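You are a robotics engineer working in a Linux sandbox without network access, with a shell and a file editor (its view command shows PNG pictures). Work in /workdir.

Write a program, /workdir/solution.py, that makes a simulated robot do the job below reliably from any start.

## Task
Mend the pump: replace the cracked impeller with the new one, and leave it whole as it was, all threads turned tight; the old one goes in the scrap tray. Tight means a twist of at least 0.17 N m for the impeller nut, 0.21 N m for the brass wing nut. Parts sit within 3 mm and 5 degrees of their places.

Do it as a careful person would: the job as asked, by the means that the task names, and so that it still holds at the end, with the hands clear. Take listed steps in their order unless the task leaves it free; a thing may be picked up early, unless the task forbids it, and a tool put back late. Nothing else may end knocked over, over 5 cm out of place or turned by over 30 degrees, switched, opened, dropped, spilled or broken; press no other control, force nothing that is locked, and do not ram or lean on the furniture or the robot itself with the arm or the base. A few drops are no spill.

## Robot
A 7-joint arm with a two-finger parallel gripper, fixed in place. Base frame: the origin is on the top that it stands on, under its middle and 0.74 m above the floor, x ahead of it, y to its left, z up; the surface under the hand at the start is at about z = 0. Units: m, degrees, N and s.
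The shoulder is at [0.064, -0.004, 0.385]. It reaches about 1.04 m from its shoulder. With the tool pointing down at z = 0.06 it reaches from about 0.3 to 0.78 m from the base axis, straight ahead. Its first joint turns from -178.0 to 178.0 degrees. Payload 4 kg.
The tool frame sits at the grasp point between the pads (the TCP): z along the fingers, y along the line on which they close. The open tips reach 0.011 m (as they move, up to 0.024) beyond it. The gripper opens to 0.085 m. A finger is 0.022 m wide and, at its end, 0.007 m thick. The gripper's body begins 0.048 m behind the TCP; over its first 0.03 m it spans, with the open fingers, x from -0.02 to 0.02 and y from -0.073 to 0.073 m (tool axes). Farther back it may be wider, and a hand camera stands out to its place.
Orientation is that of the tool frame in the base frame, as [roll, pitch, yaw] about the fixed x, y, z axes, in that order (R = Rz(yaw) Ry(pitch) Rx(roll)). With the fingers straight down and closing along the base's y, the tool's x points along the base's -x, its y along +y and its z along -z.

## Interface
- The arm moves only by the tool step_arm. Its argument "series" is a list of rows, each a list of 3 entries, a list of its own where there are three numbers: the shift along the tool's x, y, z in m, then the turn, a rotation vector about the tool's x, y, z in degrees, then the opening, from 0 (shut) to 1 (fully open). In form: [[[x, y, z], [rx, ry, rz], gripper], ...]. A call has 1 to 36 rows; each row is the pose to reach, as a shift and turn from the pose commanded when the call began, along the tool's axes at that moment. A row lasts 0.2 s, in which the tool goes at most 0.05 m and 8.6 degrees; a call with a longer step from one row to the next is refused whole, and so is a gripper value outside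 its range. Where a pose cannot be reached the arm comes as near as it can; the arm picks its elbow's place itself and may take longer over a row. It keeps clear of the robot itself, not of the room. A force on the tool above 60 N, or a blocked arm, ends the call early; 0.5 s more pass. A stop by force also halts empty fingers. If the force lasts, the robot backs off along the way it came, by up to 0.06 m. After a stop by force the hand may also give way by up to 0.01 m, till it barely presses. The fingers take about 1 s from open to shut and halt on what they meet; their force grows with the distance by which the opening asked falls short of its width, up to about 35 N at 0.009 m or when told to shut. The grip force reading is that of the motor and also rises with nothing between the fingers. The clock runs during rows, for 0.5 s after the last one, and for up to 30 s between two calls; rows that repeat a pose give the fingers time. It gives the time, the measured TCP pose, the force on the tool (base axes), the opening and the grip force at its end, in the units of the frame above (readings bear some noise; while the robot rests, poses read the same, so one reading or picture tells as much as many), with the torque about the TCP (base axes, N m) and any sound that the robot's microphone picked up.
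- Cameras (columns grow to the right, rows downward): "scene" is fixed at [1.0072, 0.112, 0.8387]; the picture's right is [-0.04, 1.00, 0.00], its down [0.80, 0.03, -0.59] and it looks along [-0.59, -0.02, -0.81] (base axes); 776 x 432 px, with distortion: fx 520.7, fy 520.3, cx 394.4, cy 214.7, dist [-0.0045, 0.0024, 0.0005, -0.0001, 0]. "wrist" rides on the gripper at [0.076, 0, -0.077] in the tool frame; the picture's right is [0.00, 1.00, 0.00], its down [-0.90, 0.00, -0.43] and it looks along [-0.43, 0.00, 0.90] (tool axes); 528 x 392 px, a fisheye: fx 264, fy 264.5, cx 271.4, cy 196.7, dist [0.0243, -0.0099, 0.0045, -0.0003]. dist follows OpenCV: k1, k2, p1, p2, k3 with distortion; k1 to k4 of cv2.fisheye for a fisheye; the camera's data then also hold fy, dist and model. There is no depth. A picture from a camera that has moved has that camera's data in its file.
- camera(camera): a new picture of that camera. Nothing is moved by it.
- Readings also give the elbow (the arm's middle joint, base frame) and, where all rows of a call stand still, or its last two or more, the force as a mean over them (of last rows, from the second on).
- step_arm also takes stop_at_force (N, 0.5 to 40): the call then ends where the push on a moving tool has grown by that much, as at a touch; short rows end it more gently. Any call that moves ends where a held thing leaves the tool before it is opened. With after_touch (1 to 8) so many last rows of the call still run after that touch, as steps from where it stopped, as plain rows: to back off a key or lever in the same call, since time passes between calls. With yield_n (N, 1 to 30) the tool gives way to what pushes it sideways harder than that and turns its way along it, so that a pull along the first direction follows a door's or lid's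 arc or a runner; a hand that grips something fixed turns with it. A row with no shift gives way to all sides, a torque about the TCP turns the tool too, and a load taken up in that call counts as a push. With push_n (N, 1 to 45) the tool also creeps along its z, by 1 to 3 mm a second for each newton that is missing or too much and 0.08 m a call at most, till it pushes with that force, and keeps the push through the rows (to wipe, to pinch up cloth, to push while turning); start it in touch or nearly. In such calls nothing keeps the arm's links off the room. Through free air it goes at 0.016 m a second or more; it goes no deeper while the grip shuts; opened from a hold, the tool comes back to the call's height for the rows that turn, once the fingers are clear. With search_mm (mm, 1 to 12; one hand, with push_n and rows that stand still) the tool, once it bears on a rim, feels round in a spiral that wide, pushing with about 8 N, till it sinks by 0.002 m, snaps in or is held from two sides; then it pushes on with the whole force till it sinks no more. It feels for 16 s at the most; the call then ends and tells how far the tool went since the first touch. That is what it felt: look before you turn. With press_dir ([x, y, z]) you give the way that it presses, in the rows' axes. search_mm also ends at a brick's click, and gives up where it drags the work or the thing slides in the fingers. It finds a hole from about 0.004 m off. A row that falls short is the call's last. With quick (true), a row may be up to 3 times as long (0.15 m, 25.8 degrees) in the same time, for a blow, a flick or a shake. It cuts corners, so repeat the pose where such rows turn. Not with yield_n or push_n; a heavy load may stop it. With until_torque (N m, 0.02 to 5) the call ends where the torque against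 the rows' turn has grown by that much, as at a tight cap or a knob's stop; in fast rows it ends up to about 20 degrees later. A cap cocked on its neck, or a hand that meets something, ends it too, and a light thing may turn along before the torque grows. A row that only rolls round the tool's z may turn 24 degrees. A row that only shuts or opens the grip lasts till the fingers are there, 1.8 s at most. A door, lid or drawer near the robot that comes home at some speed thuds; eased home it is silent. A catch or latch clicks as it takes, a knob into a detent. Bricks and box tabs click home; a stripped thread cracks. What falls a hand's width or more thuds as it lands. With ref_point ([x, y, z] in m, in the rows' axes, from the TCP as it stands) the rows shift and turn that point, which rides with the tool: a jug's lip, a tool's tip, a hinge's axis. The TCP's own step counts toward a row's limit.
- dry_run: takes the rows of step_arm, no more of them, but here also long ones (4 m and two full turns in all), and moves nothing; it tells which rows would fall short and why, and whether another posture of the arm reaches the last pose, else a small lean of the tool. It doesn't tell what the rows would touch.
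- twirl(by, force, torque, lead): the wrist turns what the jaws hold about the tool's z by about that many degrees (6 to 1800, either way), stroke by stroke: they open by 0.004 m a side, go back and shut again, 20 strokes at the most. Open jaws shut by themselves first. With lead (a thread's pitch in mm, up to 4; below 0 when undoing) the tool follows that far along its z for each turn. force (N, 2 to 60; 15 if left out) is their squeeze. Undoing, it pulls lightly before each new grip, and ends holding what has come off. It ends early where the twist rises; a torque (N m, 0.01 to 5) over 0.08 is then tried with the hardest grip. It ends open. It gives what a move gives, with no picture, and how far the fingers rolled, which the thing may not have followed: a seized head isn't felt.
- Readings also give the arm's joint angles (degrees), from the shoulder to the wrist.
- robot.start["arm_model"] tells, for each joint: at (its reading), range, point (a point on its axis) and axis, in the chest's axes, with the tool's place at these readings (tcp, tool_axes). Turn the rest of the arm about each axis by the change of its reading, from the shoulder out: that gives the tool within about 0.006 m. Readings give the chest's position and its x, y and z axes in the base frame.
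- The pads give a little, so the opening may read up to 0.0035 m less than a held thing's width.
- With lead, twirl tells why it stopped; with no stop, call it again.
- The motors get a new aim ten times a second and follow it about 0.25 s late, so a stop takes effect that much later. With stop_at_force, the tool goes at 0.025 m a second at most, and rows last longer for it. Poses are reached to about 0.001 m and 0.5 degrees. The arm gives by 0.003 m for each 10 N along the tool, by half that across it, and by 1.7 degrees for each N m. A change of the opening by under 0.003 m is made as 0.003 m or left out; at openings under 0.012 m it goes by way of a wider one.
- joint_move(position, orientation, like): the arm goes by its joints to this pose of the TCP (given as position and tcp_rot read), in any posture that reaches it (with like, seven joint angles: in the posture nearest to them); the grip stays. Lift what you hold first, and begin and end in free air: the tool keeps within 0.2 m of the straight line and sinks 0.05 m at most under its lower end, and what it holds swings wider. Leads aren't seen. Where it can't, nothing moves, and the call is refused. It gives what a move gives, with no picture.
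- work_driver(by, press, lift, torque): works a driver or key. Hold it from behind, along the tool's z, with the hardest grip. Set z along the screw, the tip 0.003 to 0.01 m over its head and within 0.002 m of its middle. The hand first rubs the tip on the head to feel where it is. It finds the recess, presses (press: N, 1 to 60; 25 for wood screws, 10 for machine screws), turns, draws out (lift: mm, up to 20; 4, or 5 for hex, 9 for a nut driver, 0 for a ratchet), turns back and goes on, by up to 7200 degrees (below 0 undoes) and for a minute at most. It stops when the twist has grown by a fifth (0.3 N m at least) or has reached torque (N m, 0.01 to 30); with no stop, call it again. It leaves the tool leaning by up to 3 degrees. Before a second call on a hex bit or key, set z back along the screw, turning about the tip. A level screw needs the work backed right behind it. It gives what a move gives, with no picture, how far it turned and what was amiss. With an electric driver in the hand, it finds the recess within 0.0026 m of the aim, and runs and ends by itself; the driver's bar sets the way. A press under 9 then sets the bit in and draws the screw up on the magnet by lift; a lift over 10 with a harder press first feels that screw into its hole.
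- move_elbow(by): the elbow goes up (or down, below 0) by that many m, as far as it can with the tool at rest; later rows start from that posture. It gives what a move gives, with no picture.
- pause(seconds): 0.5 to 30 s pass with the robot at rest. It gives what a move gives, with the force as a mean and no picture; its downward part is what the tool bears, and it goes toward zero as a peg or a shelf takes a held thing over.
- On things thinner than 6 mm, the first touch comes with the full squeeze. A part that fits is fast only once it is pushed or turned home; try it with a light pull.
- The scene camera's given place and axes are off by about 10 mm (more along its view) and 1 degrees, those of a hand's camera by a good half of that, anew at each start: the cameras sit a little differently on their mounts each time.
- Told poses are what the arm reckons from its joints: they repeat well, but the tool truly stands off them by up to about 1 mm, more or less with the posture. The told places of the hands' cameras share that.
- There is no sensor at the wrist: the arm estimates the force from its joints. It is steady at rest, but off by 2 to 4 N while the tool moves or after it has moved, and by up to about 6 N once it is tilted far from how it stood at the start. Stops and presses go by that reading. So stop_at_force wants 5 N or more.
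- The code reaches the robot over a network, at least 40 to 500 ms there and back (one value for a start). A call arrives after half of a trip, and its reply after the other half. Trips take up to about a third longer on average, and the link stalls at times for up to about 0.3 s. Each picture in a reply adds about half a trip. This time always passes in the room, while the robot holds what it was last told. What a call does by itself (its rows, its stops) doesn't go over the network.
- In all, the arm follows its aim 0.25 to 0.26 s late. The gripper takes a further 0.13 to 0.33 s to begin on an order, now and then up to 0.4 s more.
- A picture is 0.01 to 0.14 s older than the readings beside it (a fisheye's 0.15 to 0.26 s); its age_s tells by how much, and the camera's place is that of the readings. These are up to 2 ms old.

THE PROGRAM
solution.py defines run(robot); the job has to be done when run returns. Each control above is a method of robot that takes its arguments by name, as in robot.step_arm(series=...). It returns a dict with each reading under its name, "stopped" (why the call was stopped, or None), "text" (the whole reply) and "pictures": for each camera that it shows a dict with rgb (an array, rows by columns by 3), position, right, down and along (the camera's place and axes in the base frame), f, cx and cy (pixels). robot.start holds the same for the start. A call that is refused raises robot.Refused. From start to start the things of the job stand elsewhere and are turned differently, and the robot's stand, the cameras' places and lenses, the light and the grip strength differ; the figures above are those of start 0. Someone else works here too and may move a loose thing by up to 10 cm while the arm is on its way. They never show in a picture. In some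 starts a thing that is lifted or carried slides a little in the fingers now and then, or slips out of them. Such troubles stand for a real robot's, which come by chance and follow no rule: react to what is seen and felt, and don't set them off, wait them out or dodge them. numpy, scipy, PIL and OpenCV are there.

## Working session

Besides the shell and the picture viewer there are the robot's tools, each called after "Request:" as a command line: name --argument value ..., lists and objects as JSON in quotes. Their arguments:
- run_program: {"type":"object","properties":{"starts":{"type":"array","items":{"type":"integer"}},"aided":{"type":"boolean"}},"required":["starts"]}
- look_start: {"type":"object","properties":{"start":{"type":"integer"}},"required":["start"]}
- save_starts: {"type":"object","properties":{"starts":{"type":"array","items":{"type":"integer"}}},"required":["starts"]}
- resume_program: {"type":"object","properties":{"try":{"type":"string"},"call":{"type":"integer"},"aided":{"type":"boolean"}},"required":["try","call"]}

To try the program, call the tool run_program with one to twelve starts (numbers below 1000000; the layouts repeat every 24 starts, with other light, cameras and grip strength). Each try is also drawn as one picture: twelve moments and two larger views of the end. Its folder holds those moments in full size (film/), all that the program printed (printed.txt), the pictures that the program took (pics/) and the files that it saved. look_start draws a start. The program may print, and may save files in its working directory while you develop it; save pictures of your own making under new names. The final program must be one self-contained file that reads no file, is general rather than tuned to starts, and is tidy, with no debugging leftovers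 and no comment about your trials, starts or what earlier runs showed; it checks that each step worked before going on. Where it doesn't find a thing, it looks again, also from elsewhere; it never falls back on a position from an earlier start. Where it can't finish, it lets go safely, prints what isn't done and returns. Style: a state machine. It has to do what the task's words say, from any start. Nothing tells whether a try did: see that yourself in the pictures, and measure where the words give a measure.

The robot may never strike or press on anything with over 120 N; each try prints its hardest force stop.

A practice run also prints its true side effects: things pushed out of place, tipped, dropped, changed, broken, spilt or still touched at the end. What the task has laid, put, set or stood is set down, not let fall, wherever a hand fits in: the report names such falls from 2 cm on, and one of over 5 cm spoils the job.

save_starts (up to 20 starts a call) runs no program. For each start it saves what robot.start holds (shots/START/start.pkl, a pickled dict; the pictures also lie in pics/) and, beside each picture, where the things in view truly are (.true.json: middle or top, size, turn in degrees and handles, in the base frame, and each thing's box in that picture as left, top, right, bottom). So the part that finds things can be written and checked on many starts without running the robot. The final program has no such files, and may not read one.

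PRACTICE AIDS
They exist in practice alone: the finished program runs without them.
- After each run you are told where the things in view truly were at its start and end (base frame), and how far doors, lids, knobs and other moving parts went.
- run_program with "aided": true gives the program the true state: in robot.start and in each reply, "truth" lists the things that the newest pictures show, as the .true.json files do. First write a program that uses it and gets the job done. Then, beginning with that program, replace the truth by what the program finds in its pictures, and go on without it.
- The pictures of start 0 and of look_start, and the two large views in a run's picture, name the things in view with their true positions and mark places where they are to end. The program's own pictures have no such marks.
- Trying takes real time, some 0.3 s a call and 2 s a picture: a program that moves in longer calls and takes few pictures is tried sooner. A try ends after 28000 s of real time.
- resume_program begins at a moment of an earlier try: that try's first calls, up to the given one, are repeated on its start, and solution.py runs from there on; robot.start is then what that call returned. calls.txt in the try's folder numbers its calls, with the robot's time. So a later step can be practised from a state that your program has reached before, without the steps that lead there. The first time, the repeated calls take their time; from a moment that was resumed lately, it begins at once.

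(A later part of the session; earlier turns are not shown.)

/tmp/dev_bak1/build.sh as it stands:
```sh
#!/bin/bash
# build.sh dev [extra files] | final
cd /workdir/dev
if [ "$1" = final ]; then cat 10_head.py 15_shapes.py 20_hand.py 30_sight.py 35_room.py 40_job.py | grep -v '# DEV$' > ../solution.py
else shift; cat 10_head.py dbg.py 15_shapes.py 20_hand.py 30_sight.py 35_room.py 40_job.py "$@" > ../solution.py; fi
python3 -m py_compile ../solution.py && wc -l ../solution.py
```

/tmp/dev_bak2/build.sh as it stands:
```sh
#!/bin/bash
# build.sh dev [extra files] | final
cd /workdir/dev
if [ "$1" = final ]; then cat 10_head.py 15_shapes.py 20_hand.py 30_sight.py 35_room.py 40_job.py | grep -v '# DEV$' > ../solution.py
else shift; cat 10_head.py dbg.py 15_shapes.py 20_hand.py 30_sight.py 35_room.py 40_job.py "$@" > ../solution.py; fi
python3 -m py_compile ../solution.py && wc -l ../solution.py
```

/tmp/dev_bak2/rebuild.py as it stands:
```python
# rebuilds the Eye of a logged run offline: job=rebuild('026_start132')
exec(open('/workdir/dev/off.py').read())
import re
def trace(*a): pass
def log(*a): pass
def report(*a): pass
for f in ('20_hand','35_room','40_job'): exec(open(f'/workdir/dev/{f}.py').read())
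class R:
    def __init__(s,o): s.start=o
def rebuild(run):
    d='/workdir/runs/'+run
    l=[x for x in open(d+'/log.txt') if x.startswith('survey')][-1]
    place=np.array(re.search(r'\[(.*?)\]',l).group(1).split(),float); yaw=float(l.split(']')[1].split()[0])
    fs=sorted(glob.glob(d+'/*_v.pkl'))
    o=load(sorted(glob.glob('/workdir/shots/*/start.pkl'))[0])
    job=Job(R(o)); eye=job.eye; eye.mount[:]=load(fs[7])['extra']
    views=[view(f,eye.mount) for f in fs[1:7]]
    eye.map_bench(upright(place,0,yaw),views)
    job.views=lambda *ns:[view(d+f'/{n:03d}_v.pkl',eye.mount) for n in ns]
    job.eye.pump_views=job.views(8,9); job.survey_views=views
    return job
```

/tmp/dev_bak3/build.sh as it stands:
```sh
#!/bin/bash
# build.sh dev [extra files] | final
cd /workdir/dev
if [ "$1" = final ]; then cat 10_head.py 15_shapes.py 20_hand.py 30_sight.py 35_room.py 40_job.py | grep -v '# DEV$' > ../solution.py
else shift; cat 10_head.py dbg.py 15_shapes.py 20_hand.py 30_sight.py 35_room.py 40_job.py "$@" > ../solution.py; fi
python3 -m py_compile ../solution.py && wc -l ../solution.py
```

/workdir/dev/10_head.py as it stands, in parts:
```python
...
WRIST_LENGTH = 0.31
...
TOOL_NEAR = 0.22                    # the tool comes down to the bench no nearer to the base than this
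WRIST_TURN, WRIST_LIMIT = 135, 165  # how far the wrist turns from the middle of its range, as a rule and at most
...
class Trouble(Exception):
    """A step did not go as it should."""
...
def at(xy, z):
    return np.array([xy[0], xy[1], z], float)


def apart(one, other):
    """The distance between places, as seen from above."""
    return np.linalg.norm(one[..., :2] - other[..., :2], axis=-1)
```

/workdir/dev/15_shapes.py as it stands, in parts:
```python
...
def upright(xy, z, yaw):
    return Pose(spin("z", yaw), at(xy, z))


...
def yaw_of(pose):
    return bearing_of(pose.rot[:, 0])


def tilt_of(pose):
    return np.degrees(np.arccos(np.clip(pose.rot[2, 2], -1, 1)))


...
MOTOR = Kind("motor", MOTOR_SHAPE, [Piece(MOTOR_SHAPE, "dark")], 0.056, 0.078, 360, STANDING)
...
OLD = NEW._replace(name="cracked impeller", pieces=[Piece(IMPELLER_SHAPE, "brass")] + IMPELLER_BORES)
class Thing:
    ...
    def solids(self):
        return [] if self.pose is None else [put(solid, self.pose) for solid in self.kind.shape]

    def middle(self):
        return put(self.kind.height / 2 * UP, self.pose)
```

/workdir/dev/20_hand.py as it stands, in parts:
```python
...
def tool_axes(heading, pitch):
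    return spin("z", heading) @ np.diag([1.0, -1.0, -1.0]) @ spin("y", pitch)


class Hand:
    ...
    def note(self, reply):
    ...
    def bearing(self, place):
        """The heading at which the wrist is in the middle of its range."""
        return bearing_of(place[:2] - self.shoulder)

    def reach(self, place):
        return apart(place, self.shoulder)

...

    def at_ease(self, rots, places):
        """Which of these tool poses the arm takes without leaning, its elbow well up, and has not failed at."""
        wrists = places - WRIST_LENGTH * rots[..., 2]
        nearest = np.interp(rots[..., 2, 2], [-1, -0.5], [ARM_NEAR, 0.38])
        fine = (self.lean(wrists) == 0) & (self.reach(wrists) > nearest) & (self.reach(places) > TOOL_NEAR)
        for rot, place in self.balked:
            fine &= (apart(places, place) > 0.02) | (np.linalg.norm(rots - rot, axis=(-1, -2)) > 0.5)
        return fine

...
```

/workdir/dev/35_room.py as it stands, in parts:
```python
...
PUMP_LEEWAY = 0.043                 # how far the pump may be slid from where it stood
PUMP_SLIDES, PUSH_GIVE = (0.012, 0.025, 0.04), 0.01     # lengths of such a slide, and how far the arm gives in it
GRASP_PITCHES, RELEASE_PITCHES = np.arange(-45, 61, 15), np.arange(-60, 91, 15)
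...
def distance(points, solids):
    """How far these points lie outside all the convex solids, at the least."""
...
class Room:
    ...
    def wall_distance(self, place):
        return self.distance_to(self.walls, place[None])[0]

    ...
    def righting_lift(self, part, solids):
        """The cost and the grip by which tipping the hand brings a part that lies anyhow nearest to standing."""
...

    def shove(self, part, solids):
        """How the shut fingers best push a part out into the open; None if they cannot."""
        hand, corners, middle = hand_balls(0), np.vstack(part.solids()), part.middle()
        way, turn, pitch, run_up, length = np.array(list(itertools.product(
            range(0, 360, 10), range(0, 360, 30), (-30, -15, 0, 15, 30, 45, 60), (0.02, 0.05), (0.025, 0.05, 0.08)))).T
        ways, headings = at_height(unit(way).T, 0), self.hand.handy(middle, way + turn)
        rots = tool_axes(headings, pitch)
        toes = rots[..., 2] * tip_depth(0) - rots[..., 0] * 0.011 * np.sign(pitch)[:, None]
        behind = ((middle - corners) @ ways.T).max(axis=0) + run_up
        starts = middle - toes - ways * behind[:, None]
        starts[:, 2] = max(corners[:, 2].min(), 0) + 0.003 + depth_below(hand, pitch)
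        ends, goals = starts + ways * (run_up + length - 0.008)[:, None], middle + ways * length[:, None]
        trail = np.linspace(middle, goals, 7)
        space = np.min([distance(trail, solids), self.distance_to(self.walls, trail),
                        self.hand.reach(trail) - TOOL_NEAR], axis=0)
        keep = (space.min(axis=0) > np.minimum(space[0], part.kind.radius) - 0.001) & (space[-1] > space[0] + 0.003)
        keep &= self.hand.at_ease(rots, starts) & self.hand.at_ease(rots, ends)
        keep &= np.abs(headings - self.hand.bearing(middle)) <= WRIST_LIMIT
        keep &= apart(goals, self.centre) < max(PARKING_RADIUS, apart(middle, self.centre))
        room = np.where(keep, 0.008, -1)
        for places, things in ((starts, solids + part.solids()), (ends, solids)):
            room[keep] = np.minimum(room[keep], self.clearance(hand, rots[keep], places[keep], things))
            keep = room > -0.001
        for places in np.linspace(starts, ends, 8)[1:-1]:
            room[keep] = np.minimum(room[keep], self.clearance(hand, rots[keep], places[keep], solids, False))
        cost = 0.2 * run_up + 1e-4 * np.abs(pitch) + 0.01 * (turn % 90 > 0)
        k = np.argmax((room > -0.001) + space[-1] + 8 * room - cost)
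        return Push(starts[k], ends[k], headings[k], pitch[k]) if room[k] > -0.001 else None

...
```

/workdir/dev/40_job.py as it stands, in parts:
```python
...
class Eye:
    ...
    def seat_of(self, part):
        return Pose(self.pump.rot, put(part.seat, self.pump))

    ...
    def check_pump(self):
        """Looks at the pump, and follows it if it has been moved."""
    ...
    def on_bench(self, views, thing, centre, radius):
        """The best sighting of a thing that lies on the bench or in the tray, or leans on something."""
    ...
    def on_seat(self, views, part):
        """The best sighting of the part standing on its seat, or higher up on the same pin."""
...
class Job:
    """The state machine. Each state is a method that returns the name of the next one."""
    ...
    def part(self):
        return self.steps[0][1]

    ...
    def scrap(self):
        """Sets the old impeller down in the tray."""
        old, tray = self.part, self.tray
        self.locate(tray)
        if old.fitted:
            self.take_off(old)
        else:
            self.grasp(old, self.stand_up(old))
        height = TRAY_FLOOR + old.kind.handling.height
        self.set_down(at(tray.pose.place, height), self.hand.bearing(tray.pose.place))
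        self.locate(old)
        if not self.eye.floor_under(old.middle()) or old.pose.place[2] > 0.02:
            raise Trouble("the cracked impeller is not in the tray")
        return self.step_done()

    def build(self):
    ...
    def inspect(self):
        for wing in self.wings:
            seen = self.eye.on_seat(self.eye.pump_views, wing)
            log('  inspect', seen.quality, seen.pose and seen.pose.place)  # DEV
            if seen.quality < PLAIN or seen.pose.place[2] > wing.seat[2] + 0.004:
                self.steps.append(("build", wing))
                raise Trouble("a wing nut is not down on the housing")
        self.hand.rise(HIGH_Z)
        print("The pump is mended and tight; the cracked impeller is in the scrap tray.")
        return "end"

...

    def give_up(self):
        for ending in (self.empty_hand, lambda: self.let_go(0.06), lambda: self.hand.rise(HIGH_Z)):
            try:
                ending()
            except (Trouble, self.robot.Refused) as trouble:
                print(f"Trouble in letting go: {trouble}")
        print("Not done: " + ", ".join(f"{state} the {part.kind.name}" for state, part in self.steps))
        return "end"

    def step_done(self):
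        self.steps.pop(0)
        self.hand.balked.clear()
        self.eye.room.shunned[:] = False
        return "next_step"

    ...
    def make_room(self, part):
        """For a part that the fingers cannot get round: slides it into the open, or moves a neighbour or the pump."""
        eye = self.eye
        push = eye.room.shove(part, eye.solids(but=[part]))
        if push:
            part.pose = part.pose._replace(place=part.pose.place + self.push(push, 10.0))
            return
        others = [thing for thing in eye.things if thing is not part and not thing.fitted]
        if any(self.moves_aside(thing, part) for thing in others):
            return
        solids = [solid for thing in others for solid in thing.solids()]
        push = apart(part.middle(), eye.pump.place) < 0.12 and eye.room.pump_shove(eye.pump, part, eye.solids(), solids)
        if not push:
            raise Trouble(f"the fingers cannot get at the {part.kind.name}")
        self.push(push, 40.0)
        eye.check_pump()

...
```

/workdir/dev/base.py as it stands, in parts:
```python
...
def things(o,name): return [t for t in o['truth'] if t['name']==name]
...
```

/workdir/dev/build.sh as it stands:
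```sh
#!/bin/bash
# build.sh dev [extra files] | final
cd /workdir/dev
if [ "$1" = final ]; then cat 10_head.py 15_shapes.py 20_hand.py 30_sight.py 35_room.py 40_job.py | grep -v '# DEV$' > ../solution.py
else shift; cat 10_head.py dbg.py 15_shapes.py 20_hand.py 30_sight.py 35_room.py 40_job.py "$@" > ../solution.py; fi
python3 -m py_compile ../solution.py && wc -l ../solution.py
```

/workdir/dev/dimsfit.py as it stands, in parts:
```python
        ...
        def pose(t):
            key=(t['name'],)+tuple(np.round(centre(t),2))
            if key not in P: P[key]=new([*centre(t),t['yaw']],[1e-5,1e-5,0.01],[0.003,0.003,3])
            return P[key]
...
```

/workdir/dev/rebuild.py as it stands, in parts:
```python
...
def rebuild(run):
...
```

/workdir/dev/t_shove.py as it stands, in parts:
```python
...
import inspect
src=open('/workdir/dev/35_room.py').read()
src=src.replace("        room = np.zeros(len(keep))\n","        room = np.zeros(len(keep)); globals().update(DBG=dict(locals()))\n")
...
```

```bash
cd /workdir && tail -22 runs/039_start175/log.txt | cut -c1-220; echo ======; grep -n -B22 -A6 'held thing left the tool 1432' runs/039_start171/log.txt | cut -c1-220; echo =====; grep -n -A14 'STAGED housing at r 0.0753' runs/039_start188/log.txt | cut -c1-220; ls runs/039_start188 | head -30; cat dev/dbg.py
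```

```text
  look wing nut [0.6606 0.3795] 0.678 0.0
  found#147 wing nut [0.6603 0.3797 0.0066] tilt 122 q0.80  ERR [ 0. -0. -0.] yaw -0 truetilt 122
TROUBLE recover the fingers cannot get at the wing nut 1800.6
== recover wing nut 1800.6
  look wing nut [0.6603 0.3797] 0.6643 0.0
  found#149 wing nut [0.6606 0.3797 0.0066] tilt 122 q0.78  ERR [ 1. -0. -0.] yaw 1 truetilt 122
  look wing nut [0.6606 0.3797] 0.6667 0.0
  found#151 wing nut [0.6606 0.3795 0.0066] tilt 122 q0.79  ERR [ 1. -0. -0.] yaw 0 truetilt 122
TROUBLE recover the fingers cannot get at the wing nut 1816.3
== recover wing nut 1816.3
  look wing nut [0.6606 0.3795] 0.6823 0.0
  found#153 wing nut [0.6606 0.3795 0.0066] tilt 122 q0.80  ERR [ 1. -0. -0.] yaw 1 truetilt 122
  look wing nut [0.6606 0.3795] 0.6764 0.0
  found#155 wing nut [0.6606 0.3793 0.0066] tilt 122 q0.80  ERR [ 1. -1. -0.] yaw 0 truetilt 122
TROUBLE recover the fingers cannot get at the wing nut 1831.7
== recover wing nut 1831.7
  look wing nut [0.6606 0.3793] 0.6487 0.0
  found#157 wing nut [0.6606 0.3798 0.0066] tilt 122 q0.77  ERR [ 1. -0. -0.] yaw -0 truetilt 122
  look wing nut [0.6606 0.3798] 0.7053 0.0
  found#159 wing nut [0.6602 0.3799 0.0066] tilt 122 q0.83  ERR [ 0. -0. -0.] yaw 1 truetilt 122
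TROUBLE recover the fingers cannot get at the wing nut 1847.1
== give_up wing nut 1847.1
======
142-  look housing [0.5392 0.1538] 0.0 0.149
143-  grasp housing [0.5392 0.154  0.1352] -3.142
144-  look housing [ 0.6292 -0.0162] 0.8582 0.0
145-  found#85 housing [ 0.6717 -0.0592  0.0263] tilt 159 q0.82  ERR [ 1. -0.  0.] yaw -0 truetilt 158
146-  look housing [ 0.6637 -0.0454] 0.8014 0.0
147-  found#87 housing [ 0.6714 -0.059   0.0263] tilt 159 q0.92  ERR [ 0. -0.  0.] yaw -0 truetilt 158
148-  righting 159.0 [120.41, 0.0, 0.047, 0.025, 60.0] [ 0.6822 -0.112   0.0304]
149-  grasp housing [ 0.6823 -0.1117  0.0305] 130.6222
150-  down -0.0004 [ 0.6174 -0.0342  0.0223] 61.9444
151-  look housing [ 0.6491 -0.0162] 0.8123 0.0
152-  found#91 housing [0.6825 0.0032 0.0263] tilt 159 q0.81  ERR [ 1. -1.  0.] yaw -1 truetilt 158
153-  righting 159.0 [21.894, 0.0, 0.047, 0.025, 60.0] [6.286e-01 4.000e-04 3.040e-02]
154-  grasp housing [0.6283 0.001  0.0309] 21.8589
155-TROUBLE recover the fingers missed the housing 1370.5
156-== recover housing 1370.5
157-  look housing [0.6974 0.0091] 0.7235 0.0
158-  found#95 housing [ 0.6785 -0.0583  0.026 ] tilt 180 q0.81  ERR [ 0. -0.  0.] yaw 0 truetilt 180
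159-  look housing [ 0.6872 -0.0728] 0.793 0.0
160-  found#97 housing [ 0.6784 -0.0582  0.026 ] tilt 180 q0.91  ERR [ 0. -0.  0.] yaw 0 truetilt 180
161-  righting 180.0 [-148.88, -45.0, 0.043, 0.021, 90.0] [ 0.6264 -0.1094  0.045 ]
162-  grasp housing [ 0.6268 -0.11    0.045 ] -137.9349
163-   !! 1432.7 heard: thud | stopped in row 21: the held thing left the tool; the commanded pose is now the measured one
164:TROUBLE recover the move ended early: stopped in row 21: the held thing left the tool 1432.7
165-== recover housing 1432.7
166-   !! 1433.6 heard: thud
167-  look housing [ 0.478  -0.0948] 0.0 0.0
168-  pump 0.657 [ 0.2682 -0.4387] -0.1282
169-  on pump [0.13, 0.06, 0.15, 0.13]
170-  look housing [0.5392 0.1538] 0.0 0.1486
=====
167:STAGED housing at r 0.0753
168-TROUBLE build staged drop 3 1433.4
169-== recover housing 1433.4
170-   !! 1435.3 heard: thud, thud, thud
171-  pump 0.6167 [-0.2771  0.4269] -0.1062
172-  on pump [0.14, 0.06, 0.13, 0.1]
173-  look housing [0.2551 0.4377] 0.0 0.139
174-  grasp housing [0.2552 0.4377 0.135 ] -6.1629
175-  look housing [0.4251 0.3477] 0.0 0.0
176-  look housing [0.2451 0.2477] 0.0911 0.0
177-  look housing [0.4251 0.5477] 0.0 0.0
178-  look housing [0.0651 0.3877] 0.0 0.0
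179-  look housing [0.2451 0.6277] 0.0 0.0
180-  look housing [0.4251 0.1477] 0.0 0.0
181-TROUBLE recover the housing is nowhere to be seen 1528.2
001_v.pkl
002_v.pkl
003_v.pkl
004_v.pkl
005_v.pkl
006_v.pkl
007_v.pkl
008_v.pkl
009_v.pkl
010_v.pkl
011_v.pkl
012_v.pkl
013_v.pkl
014_v.pkl
015_v.pkl
016_v.pkl
017_v.pkl
018_v.pkl
019_v.pkl
020_v.pkl
021_v.pkl
022_v.pkl
023_v.pkl
024_v.pkl
025_v.pkl
026_v.pkl
027_v.pkl
028_v.pkl
029_v.pkl
030_v.pkl
import pickle as _pk, time as _tm
_N = [0]
_TRUTH = []
def trace(hand, reply):
    hand.time = reply['time']
    known=('time','position','tcp_rot','contact_force','wrist_torque','finger_gap','gripper_force','joint angles','elbow','chest','joints allow','mean force','truth','taken')
    ex=[l for l in reply['text'].split('\n') if not l.startswith(known) and 'as much as was asked' not in l and 'amount asked' not in l]
    if ex: log('   !!', reply['time'], ' | '.join(ex)[:300])
    with open('trace.txt','a') as f: print(reply['time'],reply['position'],reply['tcp_rot'],reply['contact_force'],reply['wrist_torque'],reply['finger_gap'],reply['gripper_force'],reply['joint angles'],(reply['stopped'] or '')[:60],file=f)
def dump(tag, reply, extra=None):
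    _N[0]+=1
    r=dict(reply); r['extra']=extra
    _pk.dump(r,open(f'{_N[0]:03d}_{tag}.pkl','wb'))
    _TRUTH[:]=reply.get('truth',[])
    return reply
def log(*a):
    with open('log.txt','a') as f: print(*[np.round(x,4) if isinstance(x,(np.ndarray,float,np.floating)) else x for x in a],file=f)
_NAMES={'wing nut':'brass wing nut','housing':'pump housing','new impeller':'impeller','scrap tray':'scrap tray inside'}
def report(eye, thing, seen):
    m=thing.middle(); ts=[t for t in _TRUTH if t['name']==_NAMES.get(thing.kind.name,thing.kind.name)]
    if thing.kind is HOUSING: m=put([0,-0.017,0.026],thing.pose)
    s=''
    if ts:
        t=min(ts,key=lambda t:np.linalg.norm(np.array(t.get('centre',t.get('top')))-m))
        s='ERR %s yaw %.0f truetilt %s'%(np.round((m-t.get('centre',t.get('top')))*1000),wrap(yaw_of(thing.pose)-t['yaw'],thing.kind.period),t.get('tilt'))
    log('  found#%d'%_N[0],thing.kind.name,m,'tilt %.0f q%.2f'%(tilt_of(thing.pose),seen.quality),'fitted' if thing.fitted else '',s)
```

View /workdir/runs/039_start171/film.png

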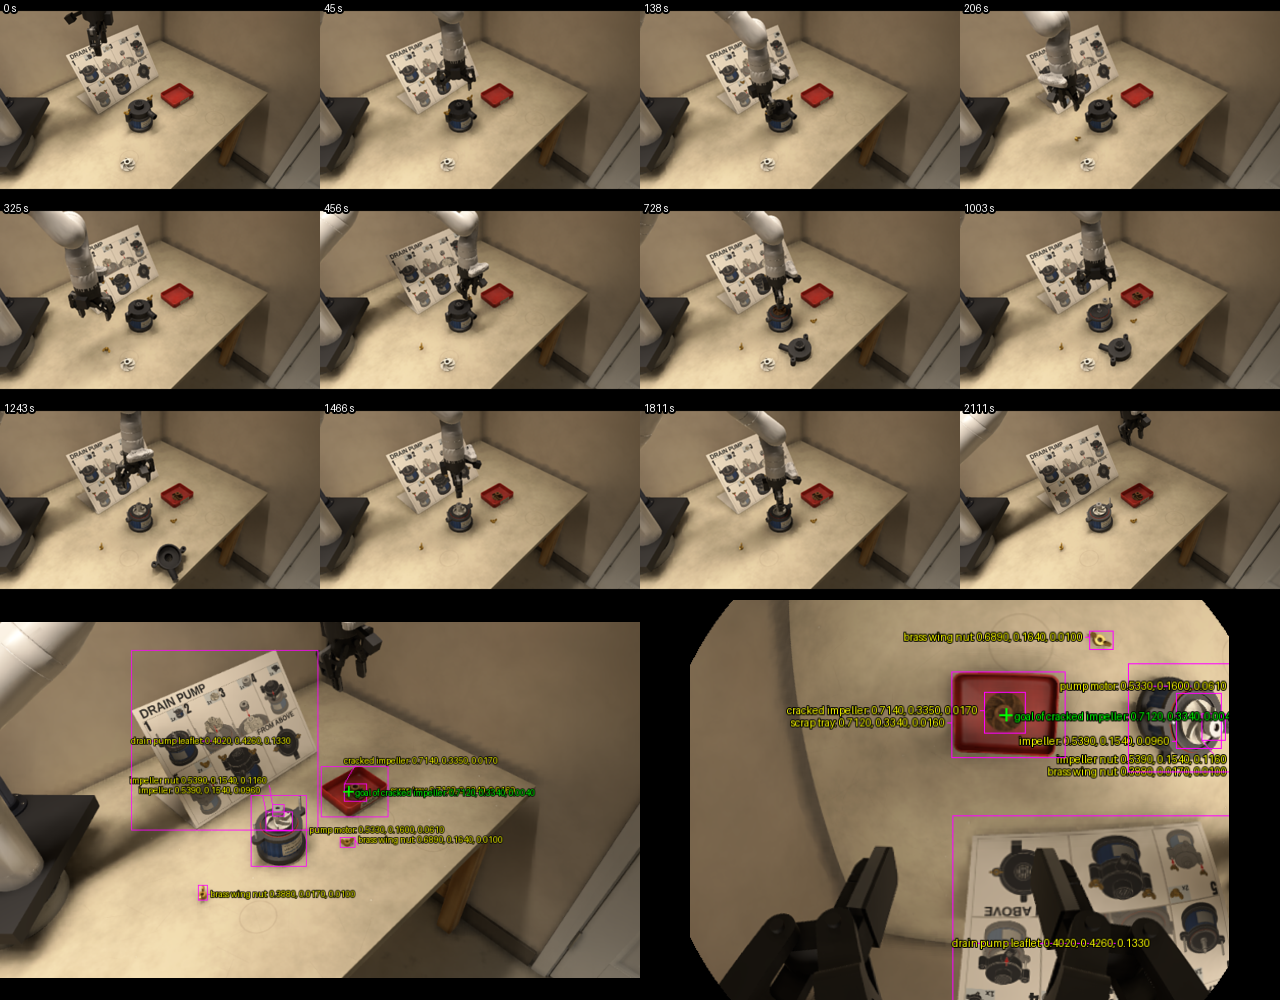

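```bash
cd /workdir && cat > dev/t_175.py <<'EOF'
exec(open('/workdir/dev/rebuild.py').read())
job=rebuild('039_start175'); eye=job.eye
w1,w2,housing,nut,old,tray,new=eye.things
for t in (w1,w2,old): t.fitted=False
new.fitted=True; new.pose=eye.seat_of(new); old.pose=upright(tray.pose.place,0.004,0); w1.pose=w2.pose=None
vs=job.views(158,159)
s=eye.on_bench(vs,w2,at((0.66,0.38),0),0.04); eye.note(w2,s.pose); print(s.quality,w2.middle(),tilt_of(w2.pose),yaw_of(w2.pose))
print('reach',job.hand.reach(w2.middle()),'tray',tray.pose.place,yaw_of(tray.pose),'dist',distance(w2.middle(),tray.solids()),'wall',eye.room.wall_distance(w2.middle()))
sol=eye.solids(but=[w2])
print(eye.room.righting_lift(w2,sol)); print(eye.room.shove(w2,sol))
print('no tray',eye.room.righting_lift(w2,eye.solids(but=[w2,tray])))
ae=job.hand.at_ease
job.hand.at_ease=lambda r,p: np.ones(len(p),bool)
print('any reach',eye.room.righting_lift(w2,sol)); print(eye.room.shove(w2,sol))
job.hand.at_ease=ae
walls=eye.room.walls.copy(); eye.room.walls[:]=False
print('no walls',eye.room.righting_lift(w2,sol)); print(eye.room.shove(w2,sol))
eye.room.walls=walls
PARKING_RADIUS=0.4
print('far ok',eye.room.shove(w2,sol))
print(apart(w2.middle(),eye.room.centre))
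EOF
OMP_NUM_THREADS=1 python3 dev/t_175.py
```

```text
0.70533353 [0.66024232 0.37986486 0.00663489] 122.0 -164.40939910119798
reach 0.7102367586714515 tray [7.14921083e-01 3.38867368e-01 3.46944695e-18] -138.44250139724343 dist 0.011954125682531597 wall 0.16840834019766113
(inf, None)
None
no tray (np.float64(18.09898454439235), Lift(place=array([0.6576041 , 0.38931991, 0.02402629]), heading=np.float64(105.59060089880202), pitch=np.float64(0.0), opening=np.float64(0.053), gap=np.float64(0.031), release=np.int64(30)))
any reach (inf, None)
Push(start=array([0.68581161, 0.40715559, 0.02881737]), end=array([0.61533552, 0.34801913, 0.02881737]), heading=np.float64(-50.000000000000014), pitch=np.float64(-15.0))
no walls (inf, None)
None
far ok None
0.25630138048592277
```

```bash
cd /workdir && mkdir -p /tmp/src_038 && cp dev/[1-4]*_*.py /tmp/src_038/ && cat dev/ed.py && python3 - <<'EOF'
def sub(f,a,b):
    p='/workdir/dev/'+f; s=open(p).read(); assert s.count(a)==1,(f,a,s.count(a)); open(p,'w').write(s.replace(a,b))
sub('20_hand.py','''    def at_ease(self, rots, places):
        """Which of these tool poses the arm takes without leaning, its elbow well up, and has not failed at."""''',
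'''    def at_ease(self, rots, places, lean=0):
        """Which of these tool poses the arm takes with no more lean, its elbow well up, and has not failed at."""''')
sub('20_hand.py','''        fine = (self.lean(wrists) == 0) & (self.reach(wrists) > nearest) & (self.reach(places) > TOOL_NEAR)''',
'''        fine = (self.lean(wrists) <= lean) & (self.reach(wrists) > nearest) & (self.reach(places) > TOOL_NEAR)''')
sub('35_room.py','''    def shove(self, part, solids):
        """How the shut fingers best push a part out into the open; None if they cannot."""''',
'''    def shove(self, part, solids, lean):
        """How the shut fingers best push a part out into the open, leaning so far at first; None if they cannot."""''')
sub('35_room.py','''        keep &= self.hand.at_ease(rots, starts) & self.hand.at_ease(rots, ends)
        keep &= np.abs(headings - self.hand.bearing(middle)) <= WRIST_LIMIT
        keep &= apart(goals, self.centre) < max(PARKING''','''        keep &= self.hand.at_ease(rots, starts, lean) & self.hand.at_ease(rots, ends)
        keep &= np.abs(headings - self.hand.bearing(middle)) <= WRIST_LIMIT
        keep &= apart(goals, self.centre) < max(PARKING''')
sub('35_room.py','''PUMP_SLIDES, PUSH_GIVE''','''PUSH_LEAN = 10                      # the most that the fingers swing outward to get behind a part far out
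PUMP_SLIDES, PUSH_GIVE''')
sub('40_job.py','''        eye = self.eye
        push = eye.room.shove(part, eye.solids(but=[part]))
        if push:
            part.pose = part.pose._replace(place=part.pose.place + self.push(push, 10.0))
            return
''','''        eye = self.eye
        for lean in (0, PUSH_LEAN):
            push = eye.room.shove(part, eye.solids(but=[part]), lean)
            if push:
                part.pose = part.pose._replace(place=part.pose.place + self.push(push, 10.0))
                return
''')
sub('40_job.py','''    def give_up(self):
''','''    def give_up(self):
        """Lets go and tells what is left. The old impeller, once off its seat, does not hold up the rest."""
''')
sub('40_job.py','''        print("Not done: " + ", ".join(''','''        if self.steps and self.part.kind is OLD and not self.part.fitted:
            print("Not done: set the cracked impeller down in the scrap tray")
            return self.step_done()
        print("Not done: " + ", ".join(''')
sub('40_job.py','''        print("The pump is mended and tight; the cracked impeller is in the scrap tray.")''','''        print("The pump is mended and tight.")''')
sub('40_job.py','''            raise Trouble("the cracked impeller is not in the tray")
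''','''            raise Trouble("the cracked impeller is not in the tray")
        print("The cracked impeller is in the scrap tray.")
''')
EOF
cat > dev/t_175.py <<'EOF'
exec(open('/workdir/dev/rebuild.py').read())
job=rebuild('039_start175'); eye=job.eye
w1,w2,housing,nut,old,tray,new=eye.things
for t in (w1,w2,old): t.fitted=False
new.fitted=True; new.pose=eye.seat_of(new); old.pose=upright(tray.pose.place,0.004,0); w1.pose=w2.pose=None
vs=job.views(158,159)
s=eye.on_bench(vs,w2,at((0.66,0.38),0),0.04); eye.note(w2,s.pose)
sol=eye.solids(but=[w2])
for lean in (0,6,8,10,14):
    p=eye.room.shove(w2,sol,lean); print(lean,p)
    if p: print('   lean at start',job.hand.lean(p.start-WRIST_LENGTH*tool_axes(p.heading,p.pitch)[:,2]))
EOF
OMP_NUM_THREADS=1 python3 dev/t_175.py; grep -n 'STAGED' runs/039_start175/log.txt | tail -1; grep -n 'staged drop' runs/039_start175/log.txt | tail -1;  awk '$0 ~ /17[3-7][0-9]\./' runs/039_start175/calls.txt | cut -c1-120 | head -40
```

```text
def sub(f,a,b,n=1):
    f='/workdir/dev/'+f; s=open(f).read(); assert a in s,(f,a); open(f,'w').write(s.replace(a,b,n))
def between(f,a,b,new):
    f='/workdir/dev/'+f; s=open(f).read(); i=s.index(a); j=s.index(b,i) if b else len(s); open(f,'w').write(s[:i]+new+s[j:])
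0 None
6 None
8 Push(start=array([0.68868506, 0.40373115, 0.02678066]), end=array([0.61820897, 0.34459469, 0.02678066]), heading=np.float64(-50.000000000000014), pitch=np.float64(0.0))
   lean at start 6.23663573499147
10 Push(start=array([0.68581161, 0.40715559, 0.02881737]), end=array([0.61533552, 0.34801913, 0.02881737]), heading=np.float64(-50.000000000000014), pitch=np.float64(-15.0))
   lean at start 8.843898373280483
14 Push(start=array([0.68581161, 0.40715559, 0.02881737]), end=array([0.61533552, 0.34801913, 0.02881737]), heading=np.float64(-50.000000000000014), pitch=np.float64(-15.0))
   lean at start 8.843898373280483
215:STAGED wing nut at r 0.062
216:TROUBLE build staged drop 1 1726.7
675 1730.0 s step_arm
676 1731.0 s step_arm
677 1732.4 s step_arm
678 1732.4 s camera
679 1737.9 s step_arm
680 1737.9 s camera
681 1742.1 s step_arm
682 1742.1 s camera
683 1747.6 s step_arm
684 1747.6 s camera
685 1749.2 s step_arm
686 1749.2 s camera
687 1754.7 s step_arm
688 1754.7 s camera
689 1756.8 s step_arm
690 1756.9 s camera
691 1762.3 s step_arm
692 1762.4 s camera
693 1764.2 s step_arm
694 1764.3 s camera
695 1769.8 s step_arm
696 1769.8 s camera
697 1772.0 s step_arm
698 1772.1 s camera
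699 1777.5 s step_arm
700 1777.6 s camera
701 1779.6 s step_arm
702 1779.7 s camera
```

```bash
cd /workdir && cat > dev/res175.py <<'EOF'


def run(robot):
    job = Job(robot); w1, w2, housing, nut, old, tray, new = job.eye.things
    job.eye.things.remove(old); job.eye.things.append(old)
    old.fitted = False; new.fitted = True
    survey = job.eye.survey
    def patched():
        survey()
        job.eye.check_pump()
        w = min((w1, w2), key=lambda w: job.eye.on_seat(job.eye.pump_views, w).quality)
        w.fitted = False; w.pose = upright((0.66, 0.38), 0, 0)
        job.steps = [("build", w)]
    job.eye.survey = patched
    job.run()
EOF
dev/build.sh dev res175.py; grep -n 'staged drop' runs/039_start187/log.txt | tail -1; awk '$2>885 && $2<905' runs/039_start187/calls.txt | head -20
```

```text
1690 ../solution.py
80:TROUBLE scrap staged drop 6 894.2
268 887.4 s step_arm
269 889.3 s step_arm
270 891.4 s step_arm
271 894.2 s step_arm
272 896.3 s step_arm
273 898.2 s step_arm
274 899.5 s step_arm
275 902.9 s step_arm
276 903.2 s camera
```

Request:
resume_program --try "039_start175" --call 677 --aided true

```text
start 175: the program crashed; ended at 1732 s after 0 calls; force stops 0; side effects: none; picture: runs/040_start175/film.png
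truly, at the start (base frame, m): impeller middle [0.428, -0.069, 0.013], turned -74.0 degrees; pump housing middle [0.551, 0.142, 0.104], turned 45.0 degrees; impeller nut middle [0.539, 0.154, 0.116], turned 45.0 degrees; brass wing nut middle [0.495, 0.11, 0.12], turned 45.0 degrees; brass wing nut middle [0.583, 0.198, 0.12], turned 45.0 degrees; scrap tray inside top [0.712, 0.334, 0.004], turned 41.0 degrees; drain pump leaflet middle [0.358, 0.353, 0.133], turned 64.0 degrees; pump motor middle [0.533, 0.16, 0.061], turned 45.0 degrees
truly, at the end (base frame, m): pump housing middle [0.552, 0.142, 0.104], turned 45.0 degrees; impeller nut middle [0.539, 0.154, 0.116], turned -41.0 degrees; brass wing nut middle [0.495, 0.11, 0.12], turned -74.0 degrees; brass wing nut middle [0.66, 0.38, 0.007], turned 15.0 degrees; cracked impeller middle [0.714, 0.335, 0.017], turned 117.0 degrees; scrap tray inside top [0.712, 0.334, 0.004], turned 41.0 degrees; pump motor middle [0.533, 0.16, 0.061], turned 45.0 degrees; drain pump leaflet middle [0.358, 0.353, 0.133], turned 64.0 degrees; scrap tray middle [0.712, 0.334, 0.016], turned 41.0 degrees
Traceback (most recent call last):
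  File "solution.py", line 1690, in run
    job.run()
    ~~~~~~~^^
  File "solution.py", line 1306, in run
    state = getattr(self, state)()
  File "solution.py", line 1318, in survey
    self.eye.survey()
    ~~~~~~~~~~~~~~~^^
  File "solution.py", line 1684, in patched
    survey()
    ~~~~~~^^
  File "solution.py", line 1112, in survey
    for place in self.first_places():
                 ~~~~~~~~~~~~~~~~~^^
  File "solution.py", line 1104, in first_places
    scene, shoulder = self.robot.start["pictures"]["scene"], self.hand.shoulder
                      ~~~~~~~~~~~~~~~~~~~~~~~~~~~~^^^^^^^^^
KeyError: 'scene'
```

```bash
cd /workdir && sed -i 's/^    job = Job(robot); w1/    robot.start["pictures"] = robot.camera(camera="scene")["pictures"]\n    job = Job(robot); w1/' dev/res175.py && dev/build.sh dev res175.py
```

```text
1691 ../solution.py
```

Request:
resume_program --try "039_start175" --call 677 --aided true

```text
start 175: the program ran to its end; ended at 2117 s after 160 calls; force stops 0; side effects: none; picture: runs/041_start175/film.png
truly, at the start (base frame, m): impeller middle [0.428, -0.069, 0.013], turned -74.0 degrees; pump housing middle [0.551, 0.142, 0.104], turned 45.0 degrees; impeller nut middle [0.539, 0.154, 0.116], turned 45.0 degrees; brass wing nut middle [0.495, 0.11, 0.12], turned 45.0 degrees; brass wing nut middle [0.583, 0.198, 0.12], turned 45.0 degrees; scrap tray inside top [0.712, 0.334, 0.004], turned 41.0 degrees; drain pump leaflet middle [0.358, 0.353, 0.133], turned 64.0 degrees; pump motor middle [0.533, 0.16, 0.061], turned 45.0 degrees
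truly, at the end (base frame, m): pump housing middle [0.552, 0.142, 0.104], turned 45.0 degrees; impeller nut middle [0.539, 0.154, 0.116], turned -41.0 degrees; brass wing nut middle [0.495, 0.11, 0.12], turned -74.0 degrees; brass wing nut middle [0.583, 0.198, 0.12], turned 110.0 degrees; cracked impeller middle [0.716, 0.339, 0.017], turned 115.0 degrees; scrap tray inside top [0.714, 0.339, 0.004], turned 39.0 degrees; pump motor middle [0.534, 0.16, 0.061], turned 45.0 degrees; drain pump leaflet middle [0.358, 0.353, 0.133], turned 64.0 degrees; scrap tray middle [0.714, 0.339, 0.016], turned 39.0 degrees
Trouble in build: the fingers missed the wing nut
Trouble in recover: something is in the way of the fingers
The pump is mended and tight.
```

```bash
cd /workdir && cut -c1-200 runs/041_start175/log.txt | head -60; cat > dev/res187.py <<'EOF'


def run(robot):
    global PUMP
    PUMP = MOTOR
    robot.start["pictures"] = robot.camera(camera="scene")["pictures"]
    job = Job(robot)
    for thing in job.eye.things: thing.fitted = False
    job.steps = job.steps[4:]
    job.run()
EOF
dev/build.sh dev res187.py
```

```text
== survey wing nut 1732.4
survey 0.6337 [0.54  0.154 0.   ] 45.265 [  0.2536  -2.6247  -4.0355   0.1835 -11.4478  -0.8656]
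  pump 0.8142 [ 0.1044 -0.1415] 0.0746
== next_step wing nut 1777.4
  pump 0.7987 [ 0.07   -0.1548] 0.0525
== build wing nut 1784.9
  look wing nut [0.66 0.38] 0.7093 0.0
  found#13 wing nut [0.6604 0.3799 0.0066] tilt 122 q0.83  ERR [ 0. -0. -0.] yaw 1 truetilt 122
  shove 10.0 [0.686  0.4072 0.0288] [0.6155 0.3481 0.0288] -83.0372 -15.0
  look wing nut [0.5898 0.3208] 0.8834 0.0
  found#15 wing nut [0.6088 0.3233 0.0078] tilt 90 q0.88  ERR [1. 0. 1.] yaw 2 truetilt 90
  righting 90.0 [134.614, 0.0, 0.051, 0.029, 60.0] [0.6014 0.3308 0.0242]
  grasp wing nut [0.6012 0.3302 0.0241] 103.1997
TROUBLE build the fingers missed the wing nut 1830.7
== recover wing nut 1830.7
  look wing nut [0.6088 0.3233] 0.7086 0.0
  found#17 wing nut [0.6263 0.3153 0.01  ] tilt 0 q0.83  ERR [0. 0. 0.] yaw 2 truetilt 0
  look wing nut [0.6263 0.3153] 0.7782 0.0
  found#19 wing nut [0.6263 0.3152 0.01  ] tilt 0 q0.90  ERR [0. 0. 0.] yaw 3 truetilt 0
  shove 10.0 [0.6489 0.2882 0.0268] [0.609  0.3357 0.0268] 13.9291 0.0
TROUBLE recover something is in the way of the fingers 1861.4
== recover wing nut 1861.4
  look wing nut [0.6263 0.3152] 0.7074 0.0
  found#21 wing nut [0.6262 0.3149 0.01  ] tilt 0 q0.83  ERR [ 0. -0.  0.] yaw 1 truetilt 0
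  look wing nut [0.6262 0.3149] 0.7018 0.0
  found#23 wing nut [0.6264 0.3151 0.01  ] tilt 0 q0.82  ERR [0. 0. 0.] yaw 2 truetilt 0
  shove 10.0 [0.6684 0.2651 0.0268] [0.6092 0.3356 0.0268] 16.4639 0.0
  look wing nut [0.567  0.3853] 0.6104 0.0
  found#27 wing nut [0.5958 0.3483 0.01  ] tilt 0 q0.81  ERR [ 1. -1.  0.] yaw 0 truetilt 0
  pump 0.8106 [ 0.0558 -0.1826] 0.0834
== build wing nut 1932.4
  look wing nut [0.5958 0.3483] 0.7937 0.0
  found#31 wing nut [0.5957 0.3487 0.01  ] tilt 0 q0.91  ERR [ 1. -0.  0.] yaw 1 truetilt 0
  grasp wing nut [0.596  0.3488 0.0345] -15.2575
  rests 0.0006 0 0
  twists [0.0, -0.1, -0.02, -0.02, -0.02, -0.08, 0.01, 0.14, 0.13, 0.2, 0.24, 0.4, 0.54, 0.66]
== next_step  2107.4
  pump 0.7126 [ 0.0877 -0.1313] -0.0602
== inspect  2114.3
  inspect 0.7341 [0.4955 0.1103 0.1092]
  inspect 0.7634 [0.5838 0.1974 0.1093]
1685 ../solution.py
```

Request:
resume_program --try "039_start187" --call 274 --aided true

```text
start 187: the program ran to its end; ended at 1876 s after 329 calls; force stops 0; side effects: pump cracked was dropped, not set down; picture: runs/042_start187/film.png
truly, at the start (base frame, m): impeller middle [0.413, -0.061, 0.013], turned -143.0 degrees; pump housing middle [0.551, 0.142, 0.104], turned 45.0 degrees; impeller nut middle [0.539, 0.154, 0.116], turned 45.0 degrees; brass wing nut middle [0.495, 0.11, 0.12], turned 45.0 degrees; brass wing nut middle [0.583, 0.198, 0.12], turned 45.0 degrees; scrap tray inside top [0.712, 0.334, 0.004], turned 41.0 degrees
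truly, at the end (base frame, m): pump housing middle [0.527, 0.165, 0.104], turned -136.0 degrees; impeller nut middle [0.539, 0.154, 0.116], turned -157.0 degrees; brass wing nut middle [0.583, 0.197, 0.12], turned -68.0 degrees; brass wing nut middle [0.495, 0.11, 0.12], turned 113.0 degrees; cracked impeller middle [0.751, 0.354, 0.021], turned 169.0 degrees; scrap tray inside top [0.716, 0.336, 0.004], turned 40.0 degrees; pump motor middle [0.534, 0.159, 0.061], turned 44.0 degrees; scrap tray middle [0.716, 0.336, 0.016], turned 40.0 degrees; drain pump leaflet middle [0.358, 0.469, 0.133], turned 56.0 degrees
Trouble in scrap: the fingers cannot get at the cracked impeller
Trouble in recover: the fingers cannot get at the cracked impeller
Trouble in recover: the fingers cannot get at the cracked impeller
Trouble in recover: the fingers cannot get at the cracked impeller
Trouble in recover: the fingers cannot get at the cracked impeller
Trouble in recover: the fingers cannot get at the cracked impeller
Not done: set the cracked impeller down in the scrap tray
Trouble in build: the fingers missed the wing nut
The pump is mended and tight.
```

```bash
cd /workdir && grep -n -E '^survey' runs/042_start187/log.txt runs/039_start187/log.txt | cut -c1-200; grep -n -B8 -A10 'missed the wing' runs/042_start187/log.txt | cut -c1-200; dev/build.sh final; diff /tmp/final_038.py solution.py; awk 'length>120' solution.py | wc -l; grep -c DEV solution.py
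```

```text
runs/042_start187/log.txt:2:survey 0.6511 [0.5392 0.1534 0.    ] -135.8183 [ 6.2939 -0.3941 15.4695 -4.8425 -2.8235  3.1547]
runs/039_start187/log.txt:2:survey 0.6839 [0.539  0.1538 0.    ] 44.1633 [ 6.4101 -0.3229 15.6358 -4.2209 -3.9007  6.5227]
70-  rests 0.0004 0 0
71-  twists [0.0, 0.01, 0.04, -0.01, 0.01, 0.06, 0.03, 0.05, 0.17, 0.3, 0.32, 0.49]
72-== next_step wing nut 1564.5
73-  pump 0.7208 [ 0.5936 -0.6255] -0.2646
74-== build wing nut 1572.5
75-  look wing nut [0.6884 0.161 ] 0.8323 0.0
76-  found#53 wing nut [0.6882 0.1626 0.01  ] tilt 0 q0.95  ERR [ 0. -0.  0.] yaw -1 truetilt 0
77-  grasp wing nut [0.6881 0.1628 0.0342] -0.6544
78:TROUBLE build the fingers missed the wing nut 1594.5
79-== recover wing nut 1594.5
80-  look wing nut [0.6882 0.1626] 0.743 0.0
81-  found#57 wing nut [0.6133 0.2229 0.01  ] tilt 0 q0.85  ERR [ 0. -0.  0.] yaw -0 truetilt 0
82-  look wing nut [0.6133 0.2229] 0.8661 0.0
83-  found#59 wing nut [0.6134 0.223  0.01  ] tilt 0 q0.99  ERR [ 0. -0.  0.] yaw -0 truetilt 0
84-  righting 0.0 [22.596, -15.0, 0.026, 0.004, -15.0] [0.6233 0.2271 0.0327]
85-  grasp wing nut [0.623  0.227  0.0321] 0.6464
86-  down 0.0012 [0.5802 0.2891 0.0327] 119.1084
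87-  look wing nut [0.5894 0.2836] 0.8605 0.0
88-  found#61 wing nut [0.5904 0.2825 0.01  ] tilt 0 q0.98  ERR [ 0. -0.  0.] yaw -0 truetilt 0
1632 ../solution.py
233,234c233,234
<     def at_ease(self, rots, places):
<         """Which of these tool poses the arm takes without leaning, its elbow well up, and has not failed at."""
---
>     def at_ease(self, rots, places, lean=0):
>         """Which of these tool poses the arm takes with no more lean, its elbow well up, and has not failed at."""
237c237
<         fine = (self.lean(wrists) == 0) & (self.reach(wrists) > nearest) & (self.reach(places) > TOOL_NEAR)
---
>         fine = (self.lean(wrists) <= lean) & (self.reach(wrists) > nearest) & (self.reach(places) > TOOL_NEAR)
761a762
> PUSH_LEAN = 10                      # the most that the fingers swing outward to get behind a part far out
932,933c933,934
<     def shove(self, part, solids):
<         """How the shut fingers best push a part out into the open; None if they cannot."""
---
>     def shove(self, part, solids, lean):
>         """How the shut fingers best push a part out into the open, leaning so far at first; None if they cannot."""
948c949
<         keep &= self.hand.at_ease(rots, starts) & self.hand.at_ease(rots, ends)
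---
>         keep &= self.hand.at_ease(rots, starts, lean) & self.hand.at_ease(rots, ends)
1310a1312
>         print("The cracked impeller is in the scrap tray.")
1331c1333
<         print("The pump is mended and tight; the cracked impeller is in the scrap tray.")
---
>         print("The pump is mended and tight.")
1348a1351
>         """Lets go and tells what is left. The old impeller, once off its seat, does not hold up the rest."""
1353a1357,1359
>         if self.steps and self.part.kind is OLD and not self.part.fitted:
>             print("Not done: set the cracked impeller down in the scrap tray")
>             return self.step_done()
1430,1433c1436,1440
<         push = eye.room.shove(part, eye.solids(but=[part]))
<         if push:
<             part.pose = part.pose._replace(place=part.pose.place + self.push(push, 10.0))
<             return
---
>         for lean in (0, PUSH_LEAN):
>             push = eye.room.shove(part, eye.solids(but=[part]), lean)
>             if push:
>                 part.pose = part.pose._replace(place=part.pose.place + self.push(push, 10.0))
>                 return
0
0
```

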